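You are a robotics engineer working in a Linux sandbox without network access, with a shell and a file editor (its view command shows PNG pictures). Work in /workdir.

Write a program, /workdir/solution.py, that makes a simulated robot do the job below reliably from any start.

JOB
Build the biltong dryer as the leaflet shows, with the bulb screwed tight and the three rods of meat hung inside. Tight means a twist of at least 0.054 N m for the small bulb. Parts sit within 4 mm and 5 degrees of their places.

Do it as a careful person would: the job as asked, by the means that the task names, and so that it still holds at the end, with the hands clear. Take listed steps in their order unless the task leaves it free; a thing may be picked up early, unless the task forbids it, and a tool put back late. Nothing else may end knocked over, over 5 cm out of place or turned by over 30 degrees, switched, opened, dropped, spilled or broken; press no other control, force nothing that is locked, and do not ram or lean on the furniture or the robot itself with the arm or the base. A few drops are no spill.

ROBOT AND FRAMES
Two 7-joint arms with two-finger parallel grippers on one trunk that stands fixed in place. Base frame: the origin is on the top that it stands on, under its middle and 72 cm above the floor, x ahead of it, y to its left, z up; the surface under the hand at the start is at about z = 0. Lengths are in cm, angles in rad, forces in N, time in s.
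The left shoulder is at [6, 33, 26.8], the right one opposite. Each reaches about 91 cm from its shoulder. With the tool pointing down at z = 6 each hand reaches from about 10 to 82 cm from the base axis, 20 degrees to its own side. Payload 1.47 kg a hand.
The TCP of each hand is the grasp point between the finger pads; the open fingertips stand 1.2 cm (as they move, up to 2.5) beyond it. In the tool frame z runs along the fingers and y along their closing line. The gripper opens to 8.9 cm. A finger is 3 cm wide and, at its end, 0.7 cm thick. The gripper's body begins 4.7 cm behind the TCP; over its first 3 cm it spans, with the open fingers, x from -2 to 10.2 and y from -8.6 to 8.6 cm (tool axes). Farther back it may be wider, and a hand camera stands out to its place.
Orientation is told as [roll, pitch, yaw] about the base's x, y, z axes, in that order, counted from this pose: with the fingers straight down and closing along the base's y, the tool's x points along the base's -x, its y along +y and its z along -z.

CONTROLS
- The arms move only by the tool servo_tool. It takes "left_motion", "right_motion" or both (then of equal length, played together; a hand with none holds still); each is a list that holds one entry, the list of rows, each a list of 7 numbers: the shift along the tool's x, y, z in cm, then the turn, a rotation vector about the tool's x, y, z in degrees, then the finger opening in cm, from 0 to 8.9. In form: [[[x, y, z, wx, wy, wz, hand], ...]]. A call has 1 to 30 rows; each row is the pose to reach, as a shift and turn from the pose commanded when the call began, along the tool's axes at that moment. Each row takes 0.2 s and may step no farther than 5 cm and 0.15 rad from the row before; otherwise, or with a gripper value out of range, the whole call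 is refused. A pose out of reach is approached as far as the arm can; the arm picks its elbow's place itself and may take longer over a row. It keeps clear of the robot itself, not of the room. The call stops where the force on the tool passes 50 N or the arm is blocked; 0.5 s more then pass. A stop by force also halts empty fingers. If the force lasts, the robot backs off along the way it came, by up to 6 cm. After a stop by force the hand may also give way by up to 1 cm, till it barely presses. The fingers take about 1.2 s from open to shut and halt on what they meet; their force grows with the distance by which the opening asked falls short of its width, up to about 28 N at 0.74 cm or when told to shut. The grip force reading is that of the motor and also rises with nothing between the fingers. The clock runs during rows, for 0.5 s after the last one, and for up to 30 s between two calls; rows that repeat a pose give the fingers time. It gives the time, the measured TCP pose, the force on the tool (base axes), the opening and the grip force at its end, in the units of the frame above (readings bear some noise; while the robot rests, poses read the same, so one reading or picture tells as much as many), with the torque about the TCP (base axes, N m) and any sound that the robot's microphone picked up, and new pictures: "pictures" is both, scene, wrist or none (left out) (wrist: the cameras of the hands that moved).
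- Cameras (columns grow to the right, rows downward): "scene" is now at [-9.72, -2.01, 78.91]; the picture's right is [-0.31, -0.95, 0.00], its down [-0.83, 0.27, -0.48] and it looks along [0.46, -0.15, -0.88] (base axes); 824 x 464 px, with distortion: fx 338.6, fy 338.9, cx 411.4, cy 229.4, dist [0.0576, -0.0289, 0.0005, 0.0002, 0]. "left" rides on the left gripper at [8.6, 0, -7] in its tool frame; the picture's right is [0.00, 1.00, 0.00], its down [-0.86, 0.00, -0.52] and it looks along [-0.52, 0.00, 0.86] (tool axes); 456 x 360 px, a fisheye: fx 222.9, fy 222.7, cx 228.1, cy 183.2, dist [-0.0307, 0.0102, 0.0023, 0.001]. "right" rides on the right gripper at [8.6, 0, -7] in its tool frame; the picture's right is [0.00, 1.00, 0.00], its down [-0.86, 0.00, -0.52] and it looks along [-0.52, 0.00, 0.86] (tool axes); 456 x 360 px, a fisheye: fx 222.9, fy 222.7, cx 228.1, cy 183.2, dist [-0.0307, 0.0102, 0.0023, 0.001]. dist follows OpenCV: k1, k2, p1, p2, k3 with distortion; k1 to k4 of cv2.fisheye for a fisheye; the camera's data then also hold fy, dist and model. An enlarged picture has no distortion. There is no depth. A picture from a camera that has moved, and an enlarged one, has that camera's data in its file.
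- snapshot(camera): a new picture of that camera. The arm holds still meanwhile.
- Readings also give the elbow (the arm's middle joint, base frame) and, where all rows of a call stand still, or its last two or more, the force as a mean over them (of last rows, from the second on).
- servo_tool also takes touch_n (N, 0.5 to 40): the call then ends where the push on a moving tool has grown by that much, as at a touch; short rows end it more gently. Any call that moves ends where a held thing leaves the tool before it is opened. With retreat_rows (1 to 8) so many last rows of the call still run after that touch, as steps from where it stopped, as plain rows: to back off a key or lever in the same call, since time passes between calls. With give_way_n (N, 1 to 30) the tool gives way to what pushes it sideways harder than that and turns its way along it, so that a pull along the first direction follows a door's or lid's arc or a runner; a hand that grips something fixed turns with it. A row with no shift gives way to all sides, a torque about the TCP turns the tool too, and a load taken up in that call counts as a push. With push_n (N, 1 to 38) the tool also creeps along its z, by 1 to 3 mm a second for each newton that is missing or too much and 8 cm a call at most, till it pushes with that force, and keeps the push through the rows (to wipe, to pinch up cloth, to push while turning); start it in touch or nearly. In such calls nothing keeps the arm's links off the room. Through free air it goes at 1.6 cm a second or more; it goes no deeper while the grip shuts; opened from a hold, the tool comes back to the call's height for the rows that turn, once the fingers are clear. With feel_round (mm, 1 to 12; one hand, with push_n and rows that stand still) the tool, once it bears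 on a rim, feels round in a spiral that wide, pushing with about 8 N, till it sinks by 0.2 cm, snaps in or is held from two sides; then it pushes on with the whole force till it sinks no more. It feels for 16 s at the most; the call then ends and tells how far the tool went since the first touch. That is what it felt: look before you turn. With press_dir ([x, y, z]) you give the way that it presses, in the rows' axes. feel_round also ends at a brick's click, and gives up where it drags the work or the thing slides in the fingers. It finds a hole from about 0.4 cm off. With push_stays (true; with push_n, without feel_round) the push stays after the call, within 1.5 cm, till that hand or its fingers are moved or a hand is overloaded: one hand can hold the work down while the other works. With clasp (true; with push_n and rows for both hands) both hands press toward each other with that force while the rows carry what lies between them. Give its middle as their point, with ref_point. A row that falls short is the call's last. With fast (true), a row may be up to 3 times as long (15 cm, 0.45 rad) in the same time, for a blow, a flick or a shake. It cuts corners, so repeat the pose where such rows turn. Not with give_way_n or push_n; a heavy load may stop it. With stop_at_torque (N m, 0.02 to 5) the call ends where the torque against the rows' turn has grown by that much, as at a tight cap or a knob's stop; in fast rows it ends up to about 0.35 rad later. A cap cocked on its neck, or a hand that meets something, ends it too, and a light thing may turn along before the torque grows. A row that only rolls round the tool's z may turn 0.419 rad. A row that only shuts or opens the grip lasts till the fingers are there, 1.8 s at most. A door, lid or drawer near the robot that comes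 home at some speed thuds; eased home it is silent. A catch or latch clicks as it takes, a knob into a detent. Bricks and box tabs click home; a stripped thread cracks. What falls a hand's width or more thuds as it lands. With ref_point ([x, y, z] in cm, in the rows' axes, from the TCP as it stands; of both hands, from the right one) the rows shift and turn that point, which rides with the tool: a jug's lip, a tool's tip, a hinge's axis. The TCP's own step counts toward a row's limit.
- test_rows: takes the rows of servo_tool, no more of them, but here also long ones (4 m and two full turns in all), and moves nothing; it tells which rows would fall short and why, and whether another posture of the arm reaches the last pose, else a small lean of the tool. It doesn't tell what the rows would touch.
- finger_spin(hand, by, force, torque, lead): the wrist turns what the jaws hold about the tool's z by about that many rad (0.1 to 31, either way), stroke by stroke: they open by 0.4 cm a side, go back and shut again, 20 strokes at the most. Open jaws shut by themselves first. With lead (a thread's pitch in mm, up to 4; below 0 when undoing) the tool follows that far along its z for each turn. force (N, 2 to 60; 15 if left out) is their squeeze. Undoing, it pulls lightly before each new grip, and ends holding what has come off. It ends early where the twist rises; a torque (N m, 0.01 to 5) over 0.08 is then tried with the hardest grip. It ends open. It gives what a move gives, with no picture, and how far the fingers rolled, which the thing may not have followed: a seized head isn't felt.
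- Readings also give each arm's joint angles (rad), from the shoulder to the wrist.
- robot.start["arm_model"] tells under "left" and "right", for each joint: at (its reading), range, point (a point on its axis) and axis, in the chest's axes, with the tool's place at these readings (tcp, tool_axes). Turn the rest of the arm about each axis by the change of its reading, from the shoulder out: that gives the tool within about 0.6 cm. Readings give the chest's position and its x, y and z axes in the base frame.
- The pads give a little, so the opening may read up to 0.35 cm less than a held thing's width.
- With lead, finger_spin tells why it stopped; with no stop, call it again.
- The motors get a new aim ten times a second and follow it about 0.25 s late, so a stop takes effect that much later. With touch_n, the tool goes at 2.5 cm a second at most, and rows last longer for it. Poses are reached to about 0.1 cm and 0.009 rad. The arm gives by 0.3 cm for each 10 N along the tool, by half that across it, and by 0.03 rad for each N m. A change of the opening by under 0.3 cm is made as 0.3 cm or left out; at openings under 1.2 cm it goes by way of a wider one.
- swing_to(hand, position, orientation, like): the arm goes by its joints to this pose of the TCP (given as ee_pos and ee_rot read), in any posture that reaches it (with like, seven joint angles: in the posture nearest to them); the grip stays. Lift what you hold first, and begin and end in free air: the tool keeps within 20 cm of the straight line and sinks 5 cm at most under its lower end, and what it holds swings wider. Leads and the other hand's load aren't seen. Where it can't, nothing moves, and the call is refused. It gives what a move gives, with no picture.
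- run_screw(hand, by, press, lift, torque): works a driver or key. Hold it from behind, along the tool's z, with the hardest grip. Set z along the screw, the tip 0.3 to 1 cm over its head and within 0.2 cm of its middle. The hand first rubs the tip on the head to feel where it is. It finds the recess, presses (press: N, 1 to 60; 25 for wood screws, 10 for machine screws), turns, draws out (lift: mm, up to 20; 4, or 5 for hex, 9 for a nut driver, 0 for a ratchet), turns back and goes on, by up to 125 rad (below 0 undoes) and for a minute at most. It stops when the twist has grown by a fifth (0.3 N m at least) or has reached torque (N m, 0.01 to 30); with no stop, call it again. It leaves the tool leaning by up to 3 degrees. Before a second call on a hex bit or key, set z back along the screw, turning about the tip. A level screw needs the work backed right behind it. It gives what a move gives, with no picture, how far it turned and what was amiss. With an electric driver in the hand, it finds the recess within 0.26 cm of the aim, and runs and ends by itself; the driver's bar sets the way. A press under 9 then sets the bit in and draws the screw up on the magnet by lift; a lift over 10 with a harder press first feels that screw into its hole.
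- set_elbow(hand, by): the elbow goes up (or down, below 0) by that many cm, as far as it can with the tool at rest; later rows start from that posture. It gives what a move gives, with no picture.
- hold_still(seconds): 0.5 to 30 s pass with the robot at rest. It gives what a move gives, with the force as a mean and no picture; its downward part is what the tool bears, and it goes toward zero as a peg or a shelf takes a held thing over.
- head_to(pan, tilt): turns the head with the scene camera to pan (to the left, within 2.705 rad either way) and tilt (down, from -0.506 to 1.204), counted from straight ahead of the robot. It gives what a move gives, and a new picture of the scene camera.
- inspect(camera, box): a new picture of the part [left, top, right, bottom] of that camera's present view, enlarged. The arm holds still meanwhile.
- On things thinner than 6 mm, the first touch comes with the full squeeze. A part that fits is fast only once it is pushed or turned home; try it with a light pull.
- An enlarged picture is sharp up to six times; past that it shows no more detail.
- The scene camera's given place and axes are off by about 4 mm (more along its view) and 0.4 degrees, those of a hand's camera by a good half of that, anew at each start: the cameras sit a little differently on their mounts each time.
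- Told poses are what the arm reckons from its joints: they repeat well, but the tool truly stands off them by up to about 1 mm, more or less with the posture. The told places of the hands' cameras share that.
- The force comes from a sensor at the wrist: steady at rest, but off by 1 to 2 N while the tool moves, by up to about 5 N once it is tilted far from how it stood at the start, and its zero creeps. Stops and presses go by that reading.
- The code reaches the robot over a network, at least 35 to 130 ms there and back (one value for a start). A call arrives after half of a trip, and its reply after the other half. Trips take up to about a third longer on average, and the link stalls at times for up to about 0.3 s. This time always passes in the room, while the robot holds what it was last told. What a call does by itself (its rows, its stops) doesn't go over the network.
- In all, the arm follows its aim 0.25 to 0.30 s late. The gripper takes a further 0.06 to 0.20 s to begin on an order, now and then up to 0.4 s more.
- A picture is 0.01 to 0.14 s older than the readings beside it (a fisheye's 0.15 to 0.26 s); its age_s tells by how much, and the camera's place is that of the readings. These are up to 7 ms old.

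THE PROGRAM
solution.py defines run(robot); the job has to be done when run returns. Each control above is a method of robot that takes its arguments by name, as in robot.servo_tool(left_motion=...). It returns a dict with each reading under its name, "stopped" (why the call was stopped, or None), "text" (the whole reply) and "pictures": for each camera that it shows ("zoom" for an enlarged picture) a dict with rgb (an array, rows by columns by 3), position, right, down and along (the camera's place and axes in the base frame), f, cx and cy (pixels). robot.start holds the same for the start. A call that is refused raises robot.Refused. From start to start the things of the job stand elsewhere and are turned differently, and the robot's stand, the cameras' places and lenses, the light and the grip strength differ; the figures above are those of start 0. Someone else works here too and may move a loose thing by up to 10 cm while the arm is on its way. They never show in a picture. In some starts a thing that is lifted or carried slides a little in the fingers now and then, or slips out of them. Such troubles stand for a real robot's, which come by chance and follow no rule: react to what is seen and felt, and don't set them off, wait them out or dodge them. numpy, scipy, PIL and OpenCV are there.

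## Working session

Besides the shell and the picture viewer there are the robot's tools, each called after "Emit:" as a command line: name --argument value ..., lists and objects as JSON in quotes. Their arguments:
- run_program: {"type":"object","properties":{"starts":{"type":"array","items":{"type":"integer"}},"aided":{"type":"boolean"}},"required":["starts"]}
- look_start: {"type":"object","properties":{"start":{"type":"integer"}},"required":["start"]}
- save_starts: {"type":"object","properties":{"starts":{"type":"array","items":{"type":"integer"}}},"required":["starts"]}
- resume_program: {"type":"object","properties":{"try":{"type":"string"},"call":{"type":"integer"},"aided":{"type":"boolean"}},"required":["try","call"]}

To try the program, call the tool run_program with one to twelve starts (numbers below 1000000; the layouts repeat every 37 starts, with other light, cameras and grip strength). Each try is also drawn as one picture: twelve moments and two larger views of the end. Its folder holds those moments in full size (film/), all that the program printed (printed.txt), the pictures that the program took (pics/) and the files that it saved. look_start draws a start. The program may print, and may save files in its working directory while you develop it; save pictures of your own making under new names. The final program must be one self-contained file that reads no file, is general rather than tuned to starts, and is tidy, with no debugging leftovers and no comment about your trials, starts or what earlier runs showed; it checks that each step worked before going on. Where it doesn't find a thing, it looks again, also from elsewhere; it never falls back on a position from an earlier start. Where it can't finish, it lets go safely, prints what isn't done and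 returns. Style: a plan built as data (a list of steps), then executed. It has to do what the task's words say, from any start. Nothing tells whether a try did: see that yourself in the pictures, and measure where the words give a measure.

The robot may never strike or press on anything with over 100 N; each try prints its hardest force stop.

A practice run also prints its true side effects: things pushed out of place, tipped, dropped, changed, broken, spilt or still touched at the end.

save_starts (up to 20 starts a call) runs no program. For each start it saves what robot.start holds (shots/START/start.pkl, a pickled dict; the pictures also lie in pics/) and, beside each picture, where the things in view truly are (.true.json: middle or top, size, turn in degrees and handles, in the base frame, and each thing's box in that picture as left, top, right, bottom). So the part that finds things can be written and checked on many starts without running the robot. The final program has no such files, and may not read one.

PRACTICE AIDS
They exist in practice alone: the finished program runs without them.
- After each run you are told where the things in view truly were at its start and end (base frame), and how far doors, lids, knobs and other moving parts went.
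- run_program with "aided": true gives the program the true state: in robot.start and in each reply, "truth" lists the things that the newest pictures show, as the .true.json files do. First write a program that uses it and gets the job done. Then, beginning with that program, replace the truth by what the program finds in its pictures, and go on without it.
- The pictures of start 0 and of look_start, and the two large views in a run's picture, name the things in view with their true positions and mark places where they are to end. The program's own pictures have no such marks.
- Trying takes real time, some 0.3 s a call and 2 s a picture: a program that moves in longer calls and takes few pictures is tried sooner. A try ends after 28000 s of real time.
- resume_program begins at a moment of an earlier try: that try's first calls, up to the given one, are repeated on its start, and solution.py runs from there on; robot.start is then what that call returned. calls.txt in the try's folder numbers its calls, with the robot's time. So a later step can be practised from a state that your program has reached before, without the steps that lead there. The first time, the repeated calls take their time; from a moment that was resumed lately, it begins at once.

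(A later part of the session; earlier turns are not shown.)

View /workdir/pics/m0.png

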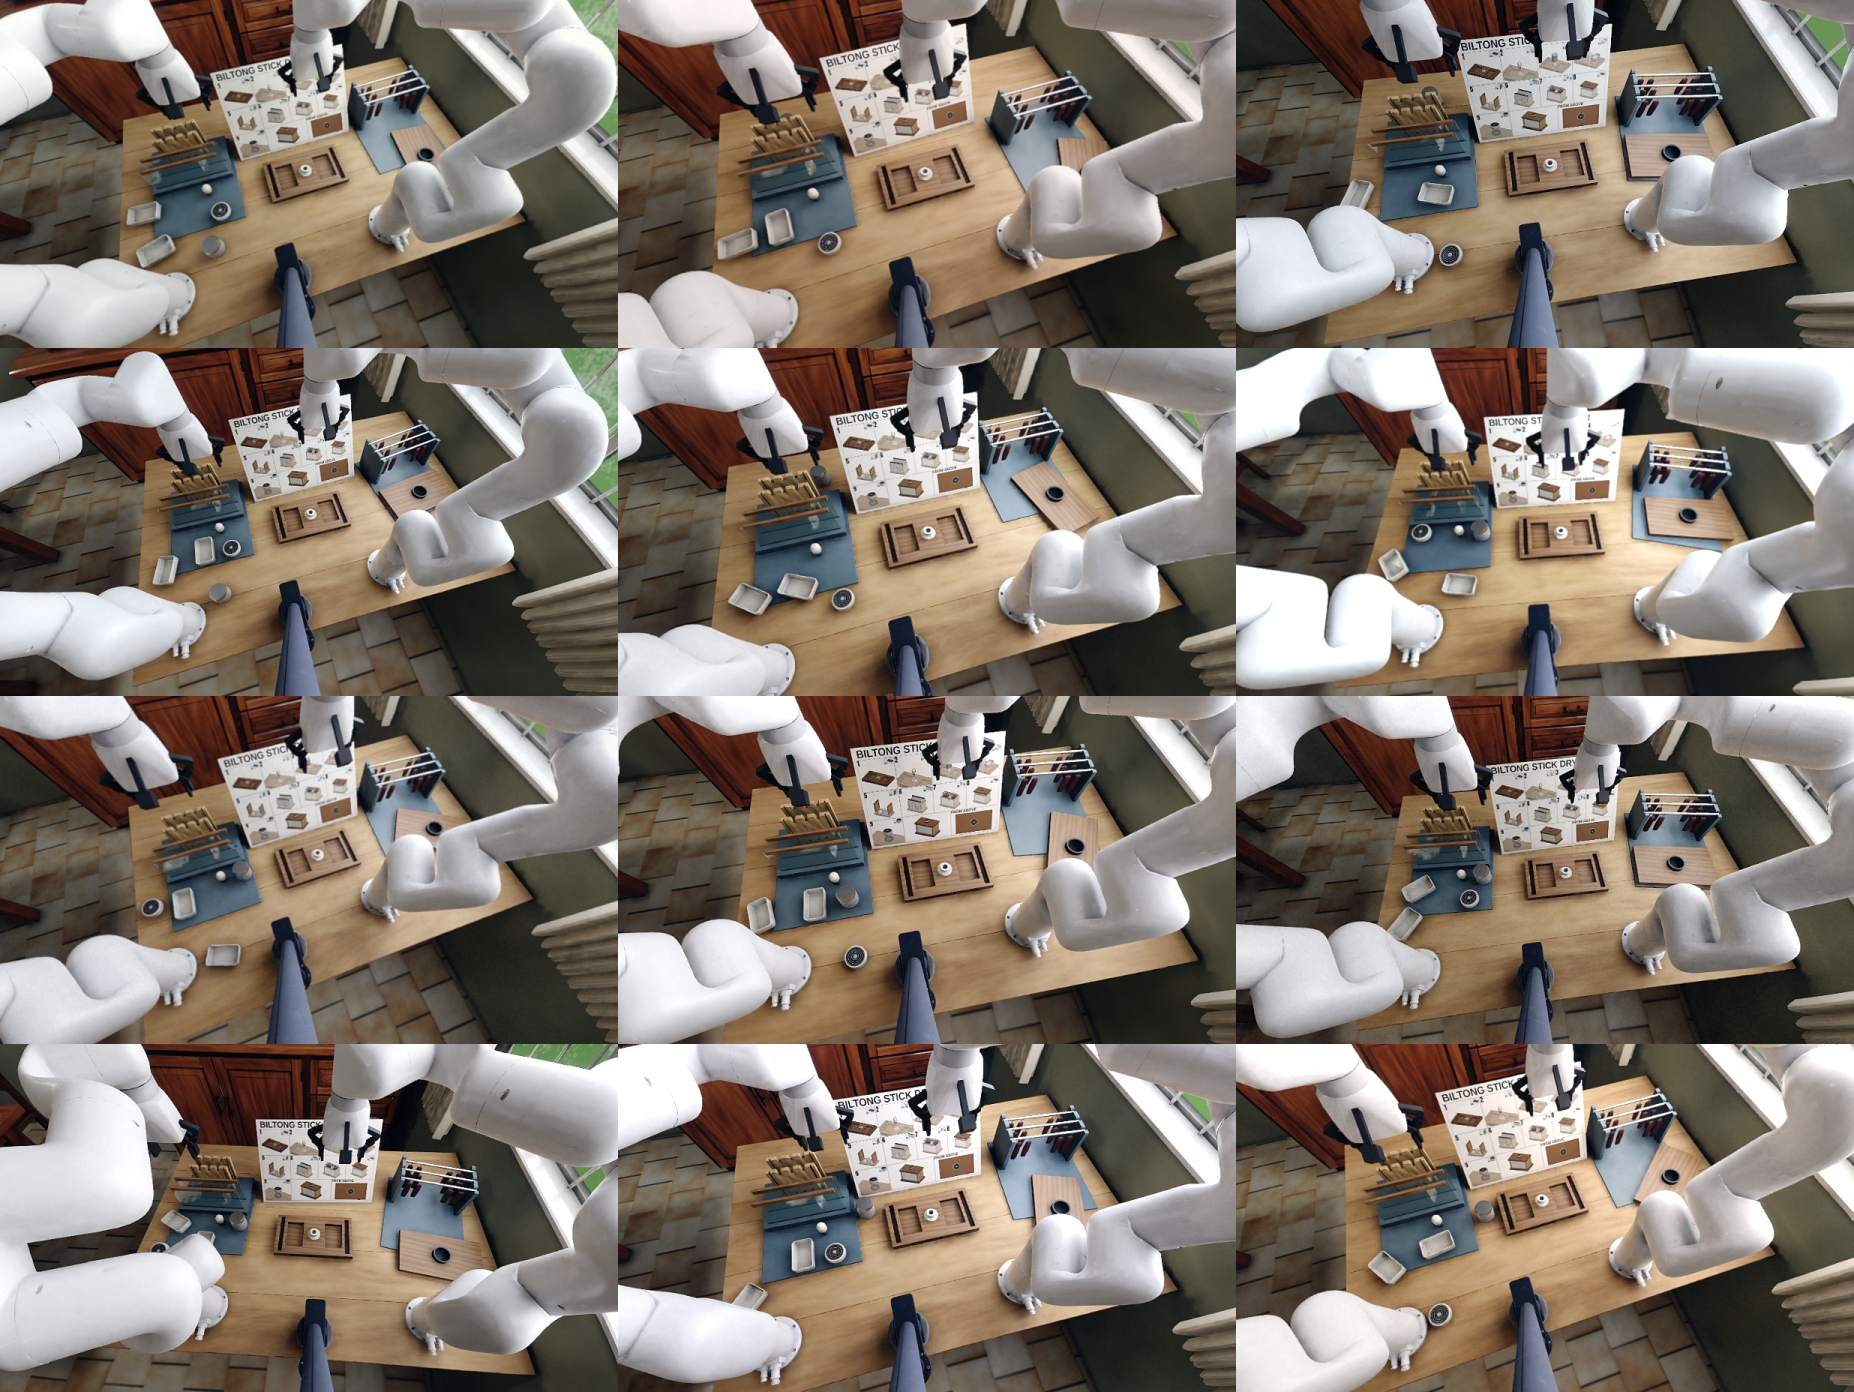

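```bash
cd /workdir; awk '/^[a-z]/{p=($0~/drip dish|rod stand|leaflet/)} p' tab.txt | cut -c1-80; awk '/^[a-z]/{p=($0~/rod of/)} p' tab.txt | awk 'NR%3==2' | cut -c1-70
```

```text
biltong dryer leaflet
   0 [53.3, -14.1, 13.3] [42.0, 19.3, 26.5] -89.0 0 [0.0, 26.5] 
   1 [55.7, -14.8, 13.3] [42.0, 19.3, 26.5] -87.0 0 [0.0, 26.5] 
   2 [48.5, -8.5, 13.3] [42.0, 19.3, 26.5] -90.0 0 [0.0, 26.5] 
   3 [54.0, -15.0, 13.3] [42.0, 19.3, 26.5] -87.0 0 [0.0, 26.5] 
   4 [54.5, -14.7, 13.3] [42.0, 19.3, 26.5] -90.0 0 [0.0, 26.5] 
   5 [53.5, -8.5, 13.3] [42.0, 19.3, 26.5] -90.0 0 [0.0, 26.5] 
   6 [47.6, -18.5, 13.3] [42.0, 19.3, 26.5] -90.0 0 [0.0, 26.5] 
   7 [47.8, -13.7, 13.3] [42.0, 19.3, 26.5] -91.0 0 [0.0, 26.5] 
   8 [52.9, -13.0, 13.3] [42.0, 19.3, 26.5] -88.0 0 [0.0, 26.5] 
   9 [56.0, 1.3, 13.3] [42.0, 19.3, 26.5] -87.0 0 [0.0, 26.5] 
   10 [53.5, -13.5, 13.3] [42.0, 19.3, 26.5] -90.0 0 [0.0, 26.5] 
   11 [53.5, -13.5, 13.3] [42.0, 19.3, 26.5] -90.0 0 [0.0, 26.5] 
   12 [49.9, -8.4, 13.3] [42.0, 19.3, 26.5] -89.0 0 [0.0, 26.5] 
   13 [55.9, -12.3, 13.3] [42.0, 19.3, 26.5] -88.0 0 [0.0, 26.5] 
   14 [53.5, 6.5, 13.3] [42.0, 19.3, 26.5] -90.0 0 [0.0, 26.5] 
   15 [54.9, -4.3, 13.3] [42.0, 19.3, 26.5] -90.0 0 [0.0, 26.5] 
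   16 [55.4, -9.4, 13.3] [42.0, 19.3, 26.5] -91.0 0 [0.0, 26.5] 
   17 [48.5, 1.5, 13.3] [42.0, 19.3, 26.5] -90.0 0 [0.0, 26.5] 
   18 [51.4, 10.4, 13.3] [42.0, 19.3, 26.5] -98.0 0 [0.0, 26.5] 
   19 [54.1, -13.3, 13.3] [42.0, 19.3, 26.5] -91.0 0 [0.0, 26.5] 
   20 [53.8, -3.4, 13.3] [42.0, 19.3, 26.5] -90.0 0 [0.0, 26.5] 
   21 [54.4, -14.4, 13.3] [42.0, 19.3, 26.5] -91.0 0 [0.0, 26.5] 
   22 [53.5, -13.5, 13.3] [42.0, 19.3, 26.5] -90.0 0 [0.0, 26.5] 
   23 [53.6, -3.8, 13.3] [42.0, 19.3, 26.5] -88.0 0 [0.0, 26.5] 
   24 [54.6, -3.7, 13.3] [42.0, 19.3, 26.5] -90.0 0 [0.0, 26.5] 
   25 [53.5, -3.5, 13.3] [42.0, 19.3, 26.5] -90.0 0 [0.0, 26.5] 
   26 [48.2, -8.6, 13.3] [42.0, 19.3, 26.5] -90.0 0 [0.0, 26.5] 
   27 [54.8, -3.0, 13.3] [42.0, 19.3, 26.5] -89.0 0 [0.0, 26.5] 
   28 [54.9, -14.3, 13.3] [42.0, 19.3, 26.5] -95.0 0 [0.0, 26.5] 
   29 [53.1, -13.7, 13.3] [42.0, 19.3, 26.5] -89.0 0 [0.0, 26.5] 
   30 [53.9, -3.4, 13.3] [42.0, 19.3, 26.5] -89.0 0 [0.0, 26.5] 
   31 [53.5, -13.5, 13.3] [42.0, 19.3, 26.5] -90.0 0 [0.0, 26.5] 
   32 [53.5, -13.5, 13.3] [42.0, 19.3, 26.5] -90.0 0 [0.0, 26.5] 
   33 [48.5, -8.5, 13.3] [42.0, 19.3, 26.5] -90.0 0 [0.0, 26.5] 
   34 [53.5, -8.5, 13.3] [42.0, 19.3, 26.5] -90.0 0 [0.0, 26.5] 
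   35 [50.2, -19.0, 13.3] [42.0, 19.3, 26.5] -87.0 0 [0.0, 26.5] 
   36 [53.5, 6.5, 13.3] [42.0, 19.3, 26.5] -90.0 0 [0.0, 26.5] 
drip dish
   0 [19.7, 35.7, 1.7] [5.6, 9.0, 2.6] -165.0 7 [0.0, 3.5] 
   0 [32.5, 38.8, 1.8] [5.6, 9.0, 2.6] 174.0 6 [0.0, 3.6] 
   1 [26.2, 39.8, 1.7] [5.6, 9.0, 2.6] -177.0 5 [0.0, 3.5] 
   1 [27.6, 29.1, 2.0] [5.6, 9.0, 2.6] 97.0 0 [0.7, 3.3] 
   2 [22.3, 25.5, 2.0] [5.6, 9.0, 2.6] 164.0 0 [0.7, 3.3] 
   2 [25.6, 48.0, 1.3] [5.6, 9.0, 2.6] 72.0 0 [0.0, 2.6] 
   3 [23.9, 37.5, 1.9] [5.6, 9.0, 2.6] 76.0 10 [0.0, 3.8] 
   3 [27.3, 25.0, 2.0] [5.6, 9.0, 2.6] -90.0 0 [0.7, 3.3] 
   4 [24.5, 36.6, 2.0] [5.6, 9.0, 2.6] 144.0 0 [0.7, 3.3] 
   4 [24.6, 24.6, 2.0] [5.6, 9.0, 2.6] -26.0 0 [0.7, 3.3] 
   5 [17.0, 22.7, 1.3] [5.6, 9.0, 2.6] -11.0 0 [0.0, 2.6] 
   5 [24.6, 43.0, 1.9] [5.6, 9.0, 2.6] -56.0 7 [0.0, 3.7] 
   6 [5.2, 18.5, 1.3] [5.6, 9.0, 2.6] 161.0 0 [0.0, 2.6] 
   6 [24.4, 26.8, 2.0] [5.6, 9.0, 2.6] 89.0 0 [0.7, 3.3] 
   7 [22.0, 39.6, 1.7] [5.6, 9.0, 2.6] 104.0 6 [0.0, 3.4] 
   7 [22.3, 25.0, 2.0] [5.6, 9.0, 2.6] -90.0 0 [0.7, 3.3] 
   8 [20.1, 37.5, 1.7] [5.6, 9.0, 2.6] 54.0 5 [0.0, 3.5] 
   8 [31.4, 34.8, 2.0] [5.6, 9.0, 2.6] 29.0 0 [0.7, 3.3] 
   9 [25.5, 39.1, 2.0] [5.6, 9.0, 2.6] -91.0 0 [0.7, 3.3] 
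   9 [34.0, 51.2, 2.0] [5.6, 9.0, 2.6] -28.0 0 [0.7, 3.3] 
   10 [17.6, 39.7, 1.3] [5.6, 9.0, 2.6] -130.0 0 [0.0, 2.6] 
   10 [27.3, 25.0, 2.0] [5.6, 9.0, 2.6] -90.0 0 [0.7, 3.3] 
   11 [24.3, 34.7, 2.0] [5.6, 9.0, 2.6] -54.0 0 [0.7, 3.3] 
   11 [26.8, 20.3, 2.0] [5.6, 9.0, 2.6] -172.0 0 [0.7, 3.3] 
   12 [22.8, 30.6, 2.0] [5.6, 9.0, 2.6] -91.0 0 [0.7, 3.3] 
   12 [26.8, 45.5, 1.7] [5.6, 9.0, 2.6] 175.0 5 [0.0, 3.4] 
   13 [21.2, 36.9, 1.9] [5.6, 9.0, 2.6] -154.0 8 [0.0, 3.8] 
   13 [27.1, 26.7, 2.0] [5.6, 9.0, 2.6] -90.0 0 [0.7, 3.3] 
   14 [11.4, 43.8, 1.3] [5.6, 9.0, 2.6] -16.0 0 [0.0, 2.6] 
   14 [31.8, 58.9, 1.8] [5.6, 9.0, 2.6] 99.0 9 [0.0, 3.7] 
   15 [17.8, 42.3, 1.7] [5.6, 9.0, 2.6] 95.0 5 [0.0, 3.3] 
   15 [36.3, 52.2, 1.3] [5.6, 9.0, 2.6] 94.0 0 [0.0, 2.6] 
   16 [26.6, 24.8, 2.0] [5.6, 9.0, 2.6] -96.0 0 [0.7, 3.3] 
   16 [30.4, 46.1, 1.3] [5.6, 9.0, 2.6] 108.0 0 [0.0, 2.6] 
   17 [9.2, 50.9, 1.3] [5.6, 9.0, 2.6] -146.0 0 [0.0, 2.6] 
   17 [23.5, 40.1, 2.0] [5.6, 9.0, 2.6] -90.0 0 [0.7, 3.3] 
   18 [19.6, 41.3, 2.0] [5.6, 9.0, 2.6] -173.0 0 [0.7, 3.3] 
   18 [24.5, 62.9, 1.9] [5.6, 9.0, 2.6] 155.0 7 [0.0, 3.8] 
   19 [10.6, 20.2, 1.3] [5.6, 9.0, 2.6] 8.0 0 [0.0, 2.6] 
   19 [30.3, 39.8, 1.8] [5.6, 9.0, 2.6] -134.0 6 [0.0, 3.7] 
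   20 [20.3, 49.6, 1.7] [5.6, 9.0, 2.6] 179.0 9 [0.0, 3.4] 
   20 [27.3, 35.0, 2.0] [5.6, 9.0, 2.6] -90.0 0 [0.7, 3.3] 
   21 [23.6, 38.7, 1.8] [5.6, 9.0, 2.6] -107.0 8 [0.0, 3.7] 
   21 [28.3, 25.6, 2.0] [5.6, 9.0, 2.6] -89.0 0 [0.7, 3.3] 
   22 [18.4, 34.3, 1.7] [5.6, 9.0, 2.6] 36.0 5 [0.0, 3.4] 
   22 [30.3, 33.6, 2.0] [5.6, 9.0, 2.6] -114.0 0 [0.7, 3.3] 
   23 [17.9, 38.0, 1.7] [5.6, 9.0, 2.6] 91.0 5 [0.0, 3.3] 
   23 [27.1, 48.8, 1.8] [5.6, 9.0, 2.6] -27.0 6 [0.0, 3.6] 
   24 [19.9, 44.5, 1.8] [5.6, 9.0, 2.6] 63.0 5 [0.0, 3.6] 
   24 [24.3, 33.9, 2.0] [5.6, 9.0, 2.6] -78.0 0 [0.7, 3.3] 
   25 [24.3, 45.9, 2.0] [5.6, 9.0, 2.6] 16.0 0 [0.7, 3.3] 
   25 [33.4, 47.8, 1.9] [5.6, 9.0, 2.6] 180.0 8 [0.0, 3.8] 
   26 [22.3, 30.0, 2.0] [5.6, 9.0, 2.6] -90.0 0 [0.7, 3.3] 
   26 [22.4, 42.9, 1.9] [5.6, 9.0, 2.6] -139.0 7 [0.0, 3.8] 
   27 [22.3, 48.5, 1.9] [5.6, 9.0, 2.6] 66.0 8 [0.0, 3.7] 
   27 [24.5, 38.3, 2.0] [5.6, 9.0, 2.6] 79.0 0 [0.7, 3.3] 
   28 [29.1, 25.6, 2.0] [5.6, 9.0, 2.6] -82.0 0 [0.7, 3.3] 
   28 [30.5, 35.6, 2.0] [5.6, 9.0, 2.6] 45.0 0 [0.7, 3.3] 
   29 [11.6, 20.7, 1.3] [5.6, 9.0, 2.6] 130.0 0 [0.0, 2.6] 
   29 [20.3, 34.8, 1.8] [5.6, 9.0, 2.6] -146.0 6 [0.0, 3.6] 
   30 [27.2, 37.3, 2.0] [5.6, 9.0, 2.6] -94.0 0 [0.7, 3.3] 
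   30 [29.8, 49.9, 1.8] [5.6, 9.0, 2.6] 84.0 12 [0.0, 3.7] 
   31 [22.3, 38.7, 1.8] [5.6, 9.0, 2.6] -52.0 10 [0.0, 3.5] 
   31 [25.7, 27.6, 2.0] [5.6, 9.0, 2.6] -76.0 0 [0.7, 3.3] 
   32 [21.8, 36.9, 1.9] [5.6, 9.0, 2.6] 29.0 7 [0.0, 3.7] 
   32 [28.3, 25.9, 2.0] [5.6, 9.0, 2.6] -89.0 0 [0.7, 3.3] 
   33 [14.7, 44.4, 1.3] [5.6, 9.0, 2.6] -62.0 0 [0.0, 2.6] 
   33 [19.9, 31.3, 2.0] [5.6, 9.0, 2.6] 134.0 0 [0.7, 3.3] 
   34 [27.3, 30.0, 2.0] [5.6, 9.0, 2.6] -90.0 0 [0.7, 3.3] 
   34 [28.9, 44.2, 1.7] [5.6, 9.0, 2.6] 96.0 7 [0.0, 3.4] 
   35 [7.0, 18.1, 1.3] [5.6, 9.0, 2.6] -10.0 0 [0.0, 2.6] 
   35 [23.5, 33.1, 1.8] [5.6, 9.0, 2.6] 91.0 10 [0.0, 3.6] 
   36 [13.8, 57.6, 1.3] [5.6, 9.0, 2.6] 89.0 0 [0.0, 2.6] 
   36 [27.3, 45.0, 2.0] [5.6, 9.0, 2.6] -90.0 0 [0.7, 3.3] 
rod stand
   19 [38.5, -50.0, 7.1] [27.6, 32.6, 14.2] -90.0 0 [0.0, 14.2] 
   0 [44.6, -51.1, 8.6] [24.0, 0.9, 10.0] -88.0 0 [3.6, 13.6] 
   1 [36.4, -54.1, 8.6] [24.0, 0.9, 10.0] -89.0 0 [3.6, 13.6] 
   2 [37.4, -47.9, 8.6] [24.0, 0.9, 10.0] -98.0 0 [3.6, 13.6] 
   3 [42.3, -54.1, 8.6] [24.0, 0.9, 10.0] -81.0 0 [3.6, 13.6] 
   4 [51.4, -51.2, 8.6] [24.0, 0.9, 10.0] -89.0 0 [3.6, 13.6] 
   5 [45.9, -50.5, 8.6] [24.0, 0.9, 10.0] -104.0 0 [3.6, 13.6] 
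   6 [38.5, -56.5, 8.6] [24.0, 0.9, 10.0] -94.0 0 [3.6, 13.6] 
   7 [47.5, -52.3, 8.6] [24.0, 0.9, 10.0] -96.0 0 [3.6, 13.6] 
   8 [42.9, -53.4, 8.6] [24.0, 0.9, 10.0] -99.0 0 [3.6, 13.6] 
   9 [47.1, -39.5, 8.6] [24.0, 0.9, 10.0] -102.0 0 [3.6, 13.6] 
   10 [44.7, -54.2, 8.6] [24.0, 0.9, 10.0] -95.0 0 [3.6, 13.6] 
   11 [43.5, -50.0, 8.6] [24.0, 0.9, 10.0] -90.0 0 [3.6, 13.6] 
   12 [36.1, -48.5, 8.6] [24.0, 0.9, 10.0] -87.0 0 [3.6, 13.6] 
   13 [44.1, -51.1, 8.6] [24.0, 0.9, 10.0] -91.0 0 [3.6, 13.6] 
   14 [53.7, -31.5, 8.6] [24.0, 0.9, 10.0] -94.0 0 [3.6, 13.6] 
   15 [48.5, -42.8, 8.6] [24.0, 0.9, 10.0] -95.0 0 [3.6, 13.6] 
   16 [42.5, -46.2, 8.6] [24.0, 0.9, 10.0] -90.0 0 [3.6, 13.6] 
   17 [42.6, -39.4, 8.6] [24.0, 0.9, 10.0] -103.0 0 [3.6, 13.6] 
   18 [41.4, -27.3, 8.6] [24.0, 0.9, 10.0] -90.0 0 [3.6, 13.6] 
   19 [43.5, -50.0, 8.6] [24.0, 0.9, 10.0] -90.0 0 [3.6, 13.6] 
   20 [48.6, -44.0, 8.6] [24.0, 0.9, 10.0] -98.0 0 [3.6, 13.6] 
   21 [42.7, -52.7, 8.6] [24.0, 0.9, 10.0] -87.0 0 [3.6, 13.6] 
   22 [43.1, -50.8, 8.6] [24.0, 0.9, 10.0] -92.0 0 [3.6, 13.6] 
   23 [43.7, -43.2, 8.6] [24.0, 0.9, 10.0] -96.0 0 [3.6, 13.6] 
   24 [43.5, -40.0, 8.6] [24.0, 0.9, 10.0] -90.0 0 [3.6, 13.6] 
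   25 [45.6, -42.4, 8.6] [24.0, 0.9, 10.0] -96.0 0 [3.6, 13.6] 
   26 [38.5, -45.0, 8.6] [24.0, 0.9, 10.0] -90.0 0 [3.6, 13.6] 
   27 [46.0, -41.6, 8.6] [24.0, 0.9, 10.0] -91.0 0 [3.6, 13.6] 
   28 [49.9, -54.1, 8.6] [24.0, 0.9, 10.0] -92.0 0 [3.6, 13.6] 
   29 [44.6, -51.3, 8.6] [24.0, 0.9, 10.0] -92.0 0 [3.6, 13.6] 
   30 [48.1, -41.9, 8.6] [24.0, 0.9, 10.0] -91.0 0 [3.6, 13.6] 
   31 [43.3, -51.2, 8.6] [24.0, 0.9, 10.0] -91.0 0 [3.6, 13.6] 
   32 [43.5, -50.0, 8.6] [24.0, 0.9, 10.0] -90.0 0 [3.6, 13.6] 
   33 [46.1, -46.9, 8.6] [24.0, 0.9, 10.0] -81.0 0 [3.6, 13.6] 
   34 [49.2, -47.6, 8.6] [24.0, 0.9, 10.0] -79.0 0 [3.6, 13.6] 
   35 [36.3, -57.5, 8.6] [24.0, 0.9, 10.0] -83.0 0 [3.6, 13.6] 
   36 [43.5, -30.0, 8.6] [24.0, 0.9, 10.0] -90.0 0 [3.6, 13.6] 
```

```bash
cd /workdir; mkdir -p dev; cat > dev/basic.py <<'E'
import numpy as np, cv2, pickle
from scipy.spatial.transform import Rotation as Rot
R0=np.diag([-1.,1.,-1.])
def rpy2R(r): return Rot.from_euler('xyz',r).as_matrix()@R0
def R2rpy(R): return Rot.from_matrix(R@R0.T).as_euler('xyz')
class Arm:
    def __init__(s,robot,side):
        s.r=robot;s.side=side
        s.last=robot.start
        s.p=np.array(robot.start[side+'_ee_pos'],float); s.R=rpy2R(robot.start[side+'_ee_rot']); s.g=8.9
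    def sync(s,rep):
        s.last=rep
        s.p=np.array(rep[s.side+'_ee_pos'],float); s.R=rpy2R(rep[s.side+'_ee_rot'])
    def go(s,p,rpy=None,g=None,step=4.0,**kw):
        p=np.array(p,float); R=s.R if rpy is None else rpy2R(rpy)
        if g is not None: s.g=g
        for _ in range(4):
            d=s.R.T@(p-s.p); w=Rot.from_matrix(s.R.T@R).as_rotvec()
            n=max(1,int(np.ceil(max(np.linalg.norm(d)/step,np.linalg.norm(w)/0.14))))
            rows=[[*map(float,d*k/n),*map(float,np.degrees(w)*k/n),s.g] for k in range(1,min(n,30)+1)]
            rep=s.r.servo_tool(**{s.side+'_motion':[rows]},**kw)
            s.sync(rep)
            if n<=30: break
        return rep
E
cat dev/basic.py > solution.py; cat >> solution.py <<'E'
def run(robot):
    L=Arm(robot,'left');R=Arm(robot,'right')
    r=R.go([42,-19,36]); print(r['text'])
    r=R.go([35,-50,36])
    r=L.go([35,30,36])
    r=robot.snapshot(camera='scene'); print(r['text'])
    r=robot.inspect(camera='scene',box=[270,50,480,220]); print(r['text']); print({k:{a:(b if a!='rgb' else b.shape) for a,b in v.items()} for k,v in r['pictures'].items()})
    for b in ([280,90,380,170],[370,70,470,150],[290,140,390,220],[370,125,470,205],[345,185,470,280],[180,150,320,270],[465,80,600,180]):
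        robot.inspect(camera='scene',box=b)
E
```

```text
(no output)
```

Emit:
run_program --starts '[0]' --aided true

```text
start 0: the program ran to its end; ended at 8 s after 12 calls; force stops 0; side effects: none; picture: runs/004_start0/film.png
truly, at the start (base frame, cm): dryer base middle [31.0, -13.5, 2.2], turned -90.0 degrees; bulb guard middle [14.9, 19.5, 3.3], turned 173.0 degrees; drip dish middle [19.7, 35.7, 1.7], turned -165.0 degrees; end board middle [48.1, 23.0, 8.1], turned 180.0 degrees; window pane middle [39.5, 23.0, 7.4], turned -90.0 degrees; drip dish middle [32.5, 38.8, 1.8], turned 174.0 degrees; end board middle [52.7, 23.0, 8.1], turned 180.0 degrees; window pane middle [43.7, 23.0, 7.4], turned -90.0 degrees; rod of biltong middle [44.6, -51.1, 8.6], turned -88.0 degrees; rod of biltong middle [48.8, -51.0, 8.6], turned -88.0 degrees; rod of biltong middle [53.0, -50.8, 8.6], turned -88.0 degrees; dryer lid middle [23.8, -55.3, 2.3], turned -5.0 degrees; round fan middle [25.5, 16.0, 2.2], turned -90.0 degrees; small bulb middle [34.1, 19.0, 3.3], turned -90.0 degrees; biltong dryer leaflet middle [53.3, -14.1, 13.3], turned -89.0 degrees; panel rack middle [38.5, 23.0, 1.6], turned -90.0 degrees
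truly, at the end (base frame, cm): dryer base middle [31.0, -13.5, 2.2], turned -90.0 degrees; bulb guard middle [14.9, 19.5, 3.3], turned 173.0 degrees; drip dish middle [19.7, 35.7, 1.7], turned -165.0 degrees; end board middle [48.1, 23.0, 8.1], turned 180.0 degrees; window pane middle [39.5, 23.0, 7.4], turned -90.0 degrees; drip dish middle [32.5, 38.8, 1.8], turned 174.0 degrees; end board middle [52.7, 23.0, 8.1], turned 180.0 degrees; window pane middle [43.7, 23.0, 7.4], turned -90.0 degrees; rod of biltong middle [44.6, -51.1, 8.6], turned -88.0 degrees; rod of biltong middle [48.8, -51.0, 8.6], turned -88.0 degrees; rod of biltong middle [53.0, -50.8, 8.6], turned -88.0 degrees; dryer lid middle [23.8, -55.3, 2.3], turned -5.0 degrees; round fan middle [25.5, 16.0, 2.2], turned -90.0 degrees; small bulb middle [34.1, 19.0, 3.3], turned -90.0 degrees; rod stand middle [39.6, -51.3, 7.1], turned -88.0 degrees; panel rack middle [38.5, 23.0, 1.6], turned -90.0 degrees
time_s: 1.0
left_ee_pos: [44.16, 13.68, 28.84]
left_ee_rot: [-0.004, 0.0, 0.0]
left_contact_force: [0.1, 0.0, -0.1]
left_ft_torque: [0.0, 0.01, 0.0]
left_grip_width: 8.88
left_finger_force: 0.0
left_joint angles: [0.71, -0.176, -0.225, 2.053, -0.038, 1.26, -2.641]
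left_elbow: [6.71, 34.0, 56.49]
right_ee_pos: [41.94, -18.94, 35.99]
right_ee_rot: [0.002, -0.004, -0.002]
right_contact_force: [0.0, 0.3, -0.2]
right_ft_torque: [-0.04, 0.0, -0.01]
right_grip_width: 8.88
right_finger_force: 0.1
right_joint angles: [1.414, -0.492, -0.787, 1.965, -0.342, 1.538, -2.44]
right_elbow: [7.99, -43.99, 54.39]
right joints allow a turn about the tool's z of: [5.76, -1.396]
chest position: [0.0, 0.01, 26.8]
chest axes: [[1.0, 0.0, 0.0], [0.0, 1.0, 0.0], [0.0, 0.0, 1.0]]
head pan, tilt: [-0.311, 1.068]
taken
2.74 times; it has an f, cx and cy of its own
{'zoom': {'position': array([-9.72, -2.01, 78.91]), 'right': array([-0.3053, -0.9523,  0.    ]), 'down': array([-0.8341,  0.2674, -0.4825]), 'along': array([ 0.4594, -0.1473, -0.8759]), 'f': 929.1, 'cx': 510.3, 'cy': 485.4, 'age_s': 0.112, 'rgb': (460, 824, 3)}}
```

```bash
cd /workdir; ls runs/004_start0 runs/004_start0/pics runs/004_start0/film; cat runs/004_start0/calls.txt
```

```text
runs/004_start0:
calls.txt
film
film.png
pics
printed.txt
solution.py

runs/004_start0/film:
00_0s.png
01_0s.png
02_6s.png
03_6s.png
04_6s.png
05_6s.png
06_6s.png
07_6s.png
08_6s.png
09_6s.png
10_8s.png
11_8s.png

runs/004_start0/pics:
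000_left.json
000_left.png
000_right.json
000_right.png
000_scene.json
000_scene.png
005_scene.json
005_scene.png
006_zoom.json
006_zoom.png
007_zoom.json
007_zoom.png
008_zoom.json
008_zoom.png
009_zoom.json
009_zoom.png
010_zoom.json
010_zoom.png
011_zoom.json
011_zoom.png
012_zoom.json
012_zoom.png
013_zoom.json
013_zoom.png
1 1.0 s servo_tool
2 4.1 s servo_tool
3 6.1 s servo_tool
4 6.3 s snapshot
5 6.4 s inspect
6 6.6 s inspect
7 6.7 s inspect
8 6.9 s inspect
9 7.0 s inspect
10 7.2 s inspect
11 7.3 s inspect
12 7.5 s inspect
```

View /workdir/runs/004_start0/film.png

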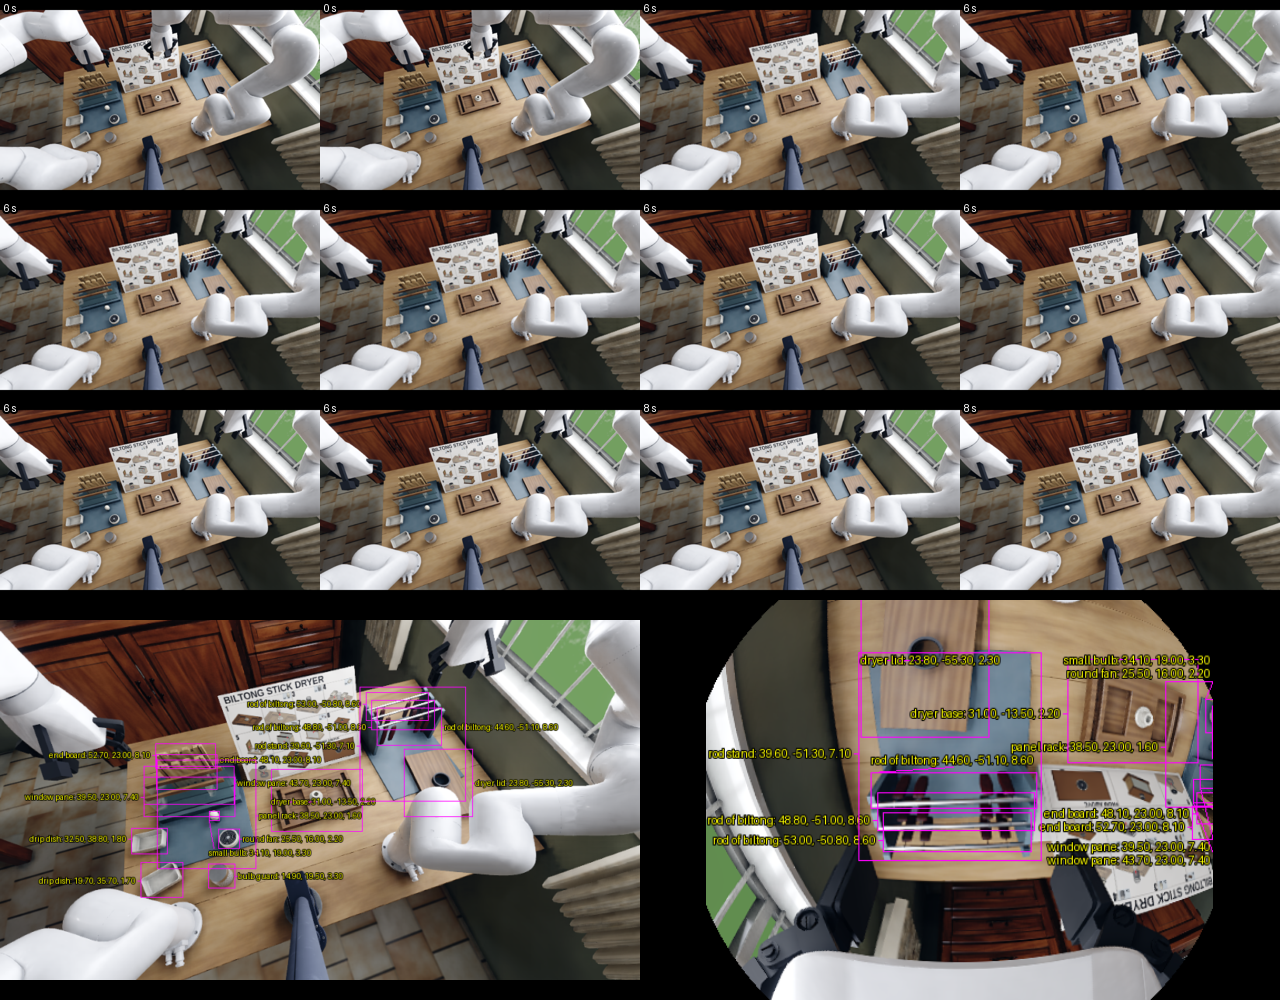

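```bash
cd /workdir; cat > dev/mont.py <<'E'
import sys,cv2,numpy as np
# mont.py out cols scale files...
out,cols,sc=sys.argv[1],int(sys.argv[2]),float(sys.argv[3])
ims=[cv2.imread(f) for f in sys.argv[4:]]
ims=[cv2.resize(i,None,fx=sc,fy=sc,interpolation=cv2.INTER_AREA if sc<1 else cv2.INTER_CUBIC) for i in ims]
h=max(i.shape[0] for i in ims);w=max(i.shape[1] for i in ims)
rows=(len(ims)+cols-1)//cols
M=np.zeros((rows*h,cols*w,3),np.uint8)
for k,i in enumerate(ims):
    cv2.putText(i,sys.argv[4+k].split('/')[-1][:-4],(3,14),0,0.45,(0,255,255),1)
    M[k//cols*h:k//cols*h+i.shape[0],k%cols*w:k%cols*w+i.shape[1]]=i
cv2.imwrite(out,M)
E
P=runs/004_start0/pics; python3 dev/mont.py pics/a.png 2 1 $P/00[6789]_zoom.png $P/01[0123]_zoom.png
```

```text
(no output)
```

View /workdir/pics/a.png

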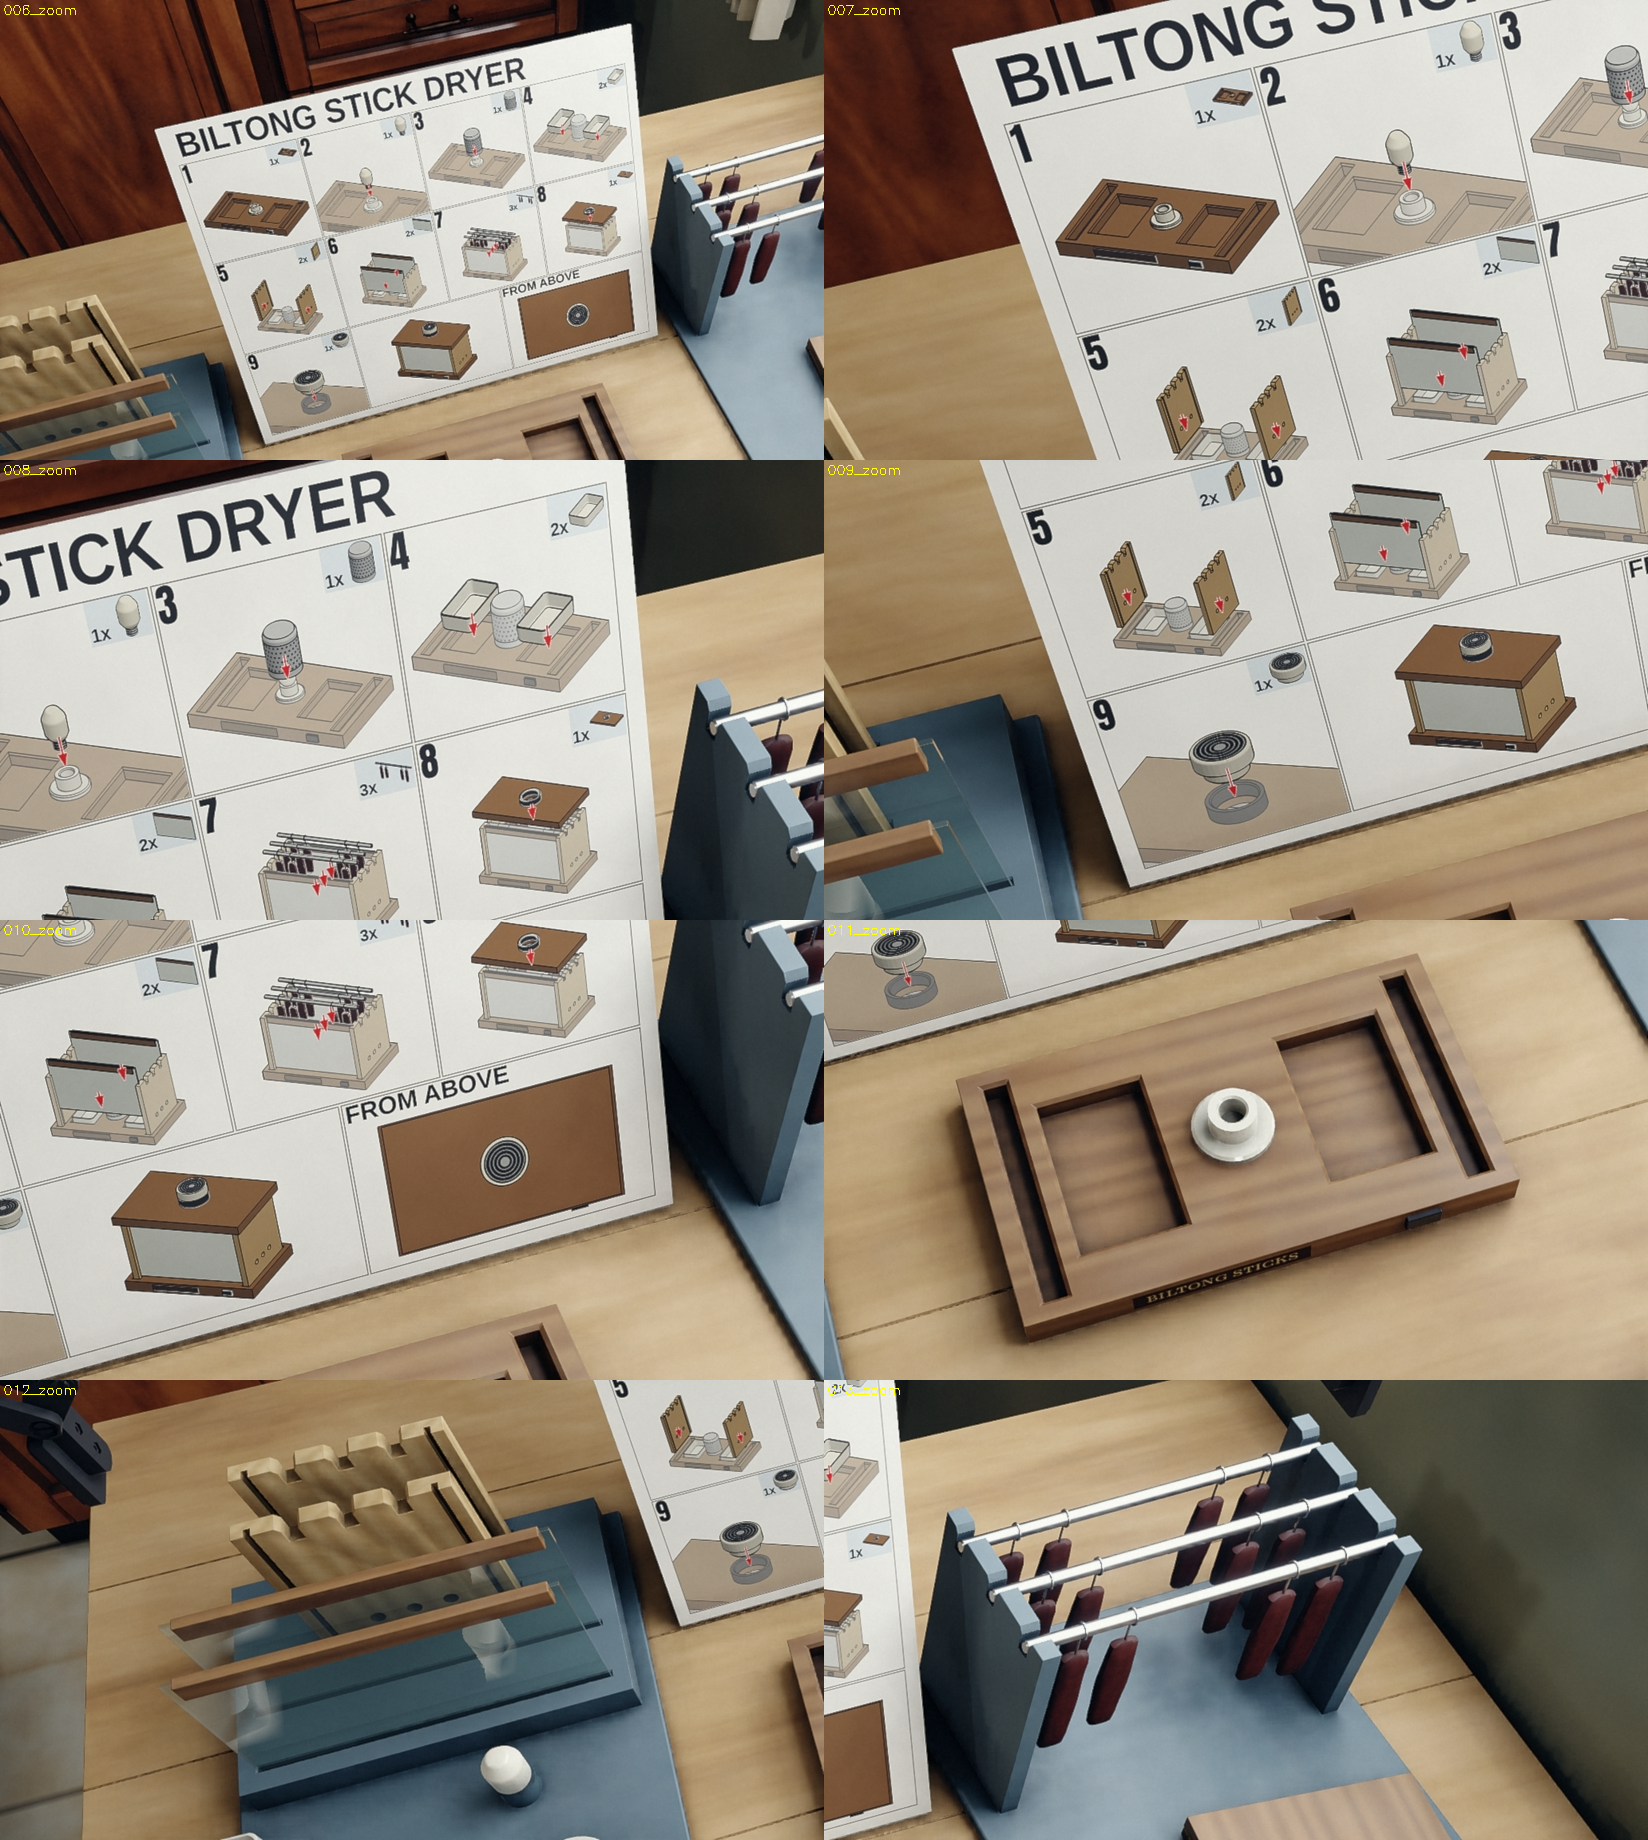

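```bash
cd /workdir
cat >> dev/basic.py <<'E'
def project(pic,P):
    P=np.atleast_2d(np.array(P,float))
    Rm=np.array([pic['right'],pic['down'],pic['along']]); c=(P-pic['position'])@Rm.T
    x=c[:,0]/c[:,2];y=c[:,1]/c[:,2]
    if pic.get('model')=='fisheye':
        r=np.hypot(c[:,0],c[:,1])+1e-12;th=np.arctan2(r,c[:,2]);k=pic['dist']
        d=th*(1+k[0]*th**2+k[1]*th**4+k[2]*th**6+k[3]*th**8);x=c[:,0]/r*d;y=c[:,1]/r*d
    elif pic.get('model')=='radial':
        k1,k2,p1,p2,k3=pic['dist'];r2=x*x+y*y;q=1+k1*r2+k2*r2**2+k3*r2**3
        x,y=x*q+2*p1*x*y+p2*(r2+2*x*x),y*q+p1*(r2+2*y*y)+2*p2*x*y
    return np.c_[pic['f']*x+pic['cx'],pic.get('fy',pic['f'])*y+pic['cy']]
def camof(robot,arm):
    c=dict(robot.start['pictures'][arm.side])
    c['position']=arm.p+arm.R@[8.6,0,-7];c['right']=arm.R@[0,1,0];c['down']=arm.R@[-.855,0,-.518];c['along']=arm.R@[-.518,0,.855]
    return c
def zoom(robot,arm,P,z):
    u,v=project(camof(robot,arm),P)[0];w=228/z;h=180/z
    u=min(max(u,w),456-w);v=min(max(v,h),360-h)
    return robot.inspect(camera=arm.side,box=[int(u-w),int(v-h),int(u+w),int(v+h)])
def view(robot,arm,P,dist,yaw,pitch=0,z=(2,)):
    R=rpy2R([0,pitch,yaw]); cam=np.array(P)-dist*(R@[-.35,0,.937]); p=cam-R@[8.6,0,-7]
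    arm.go([arm.p[0],arm.p[1],max(arm.p[2],p[2])])
    arm.go([p[0],p[1],max(arm.p[2],p[2])],[0,pitch,yaw]); r=arm.go(p,[0,pitch,yaw])
    print(P,yaw,np.round(p,1),arm.p,r['stopped'])
    return [zoom(robot,arm,P,k) for k in z]
E
cat dev/basic.py > solution.py; cat >> solution.py <<'E'
def run(robot):
    L=Arm(robot,'left');R=Arm(robot,'right')
    print(robot.start['truth'] if isinstance(robot.start['truth'],dict) else robot.start['truth'][:2])
    R.go([42,-19,36]); R.go([35,-50,36])
    r=view(robot,L,[34.1,19,3],20,0,z=(5,))
    print(r[0]['text'],{k:{a:(b if a!='rgb' else b.shape) for a,b in v.items()} for k,v in r[0]['pictures'].items()})
    view(robot,L,[25.5,16,2],20,0,z=(4,))
    view(robot,L,[14.9,19.5,3],22,-1.5,z=(4,))
    view(robot,L,[32.5,38.8,2],22,0,z=(3,))
    view(robot,L,[50,23,14],20,0,z=(2,))
    zoom(robot,L,[48.1,18,15],6);zoom(robot,L,[48.1,23,15],6);zoom(robot,L,[39.5,13,14],5)
    view(robot,L,[50,23,14],20,-1.57,z=(2,))
    zoom(robot,L,[48.1,28,15],6);zoom(robot,L,[39.5,33,14],5);zoom(robot,L,[42,33,3],3)
    L.go([31,20,30])
    view(robot,L,[31,-13.5,2],25,0,z=(1.5,6))
    zoom(robot,L,[35,-2,2],5)
    view(robot,R,[23.8,-55.3,2],25,0,z=(1.5,5))
    view(robot,R,[48.8,-51,13],22,0,z=(1.5,))
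    zoom(robot,R,[48.8,-40,13],4)
    zoom(robot,R,[44.6,-45,11],4)
E
```

```text
(no output)
```

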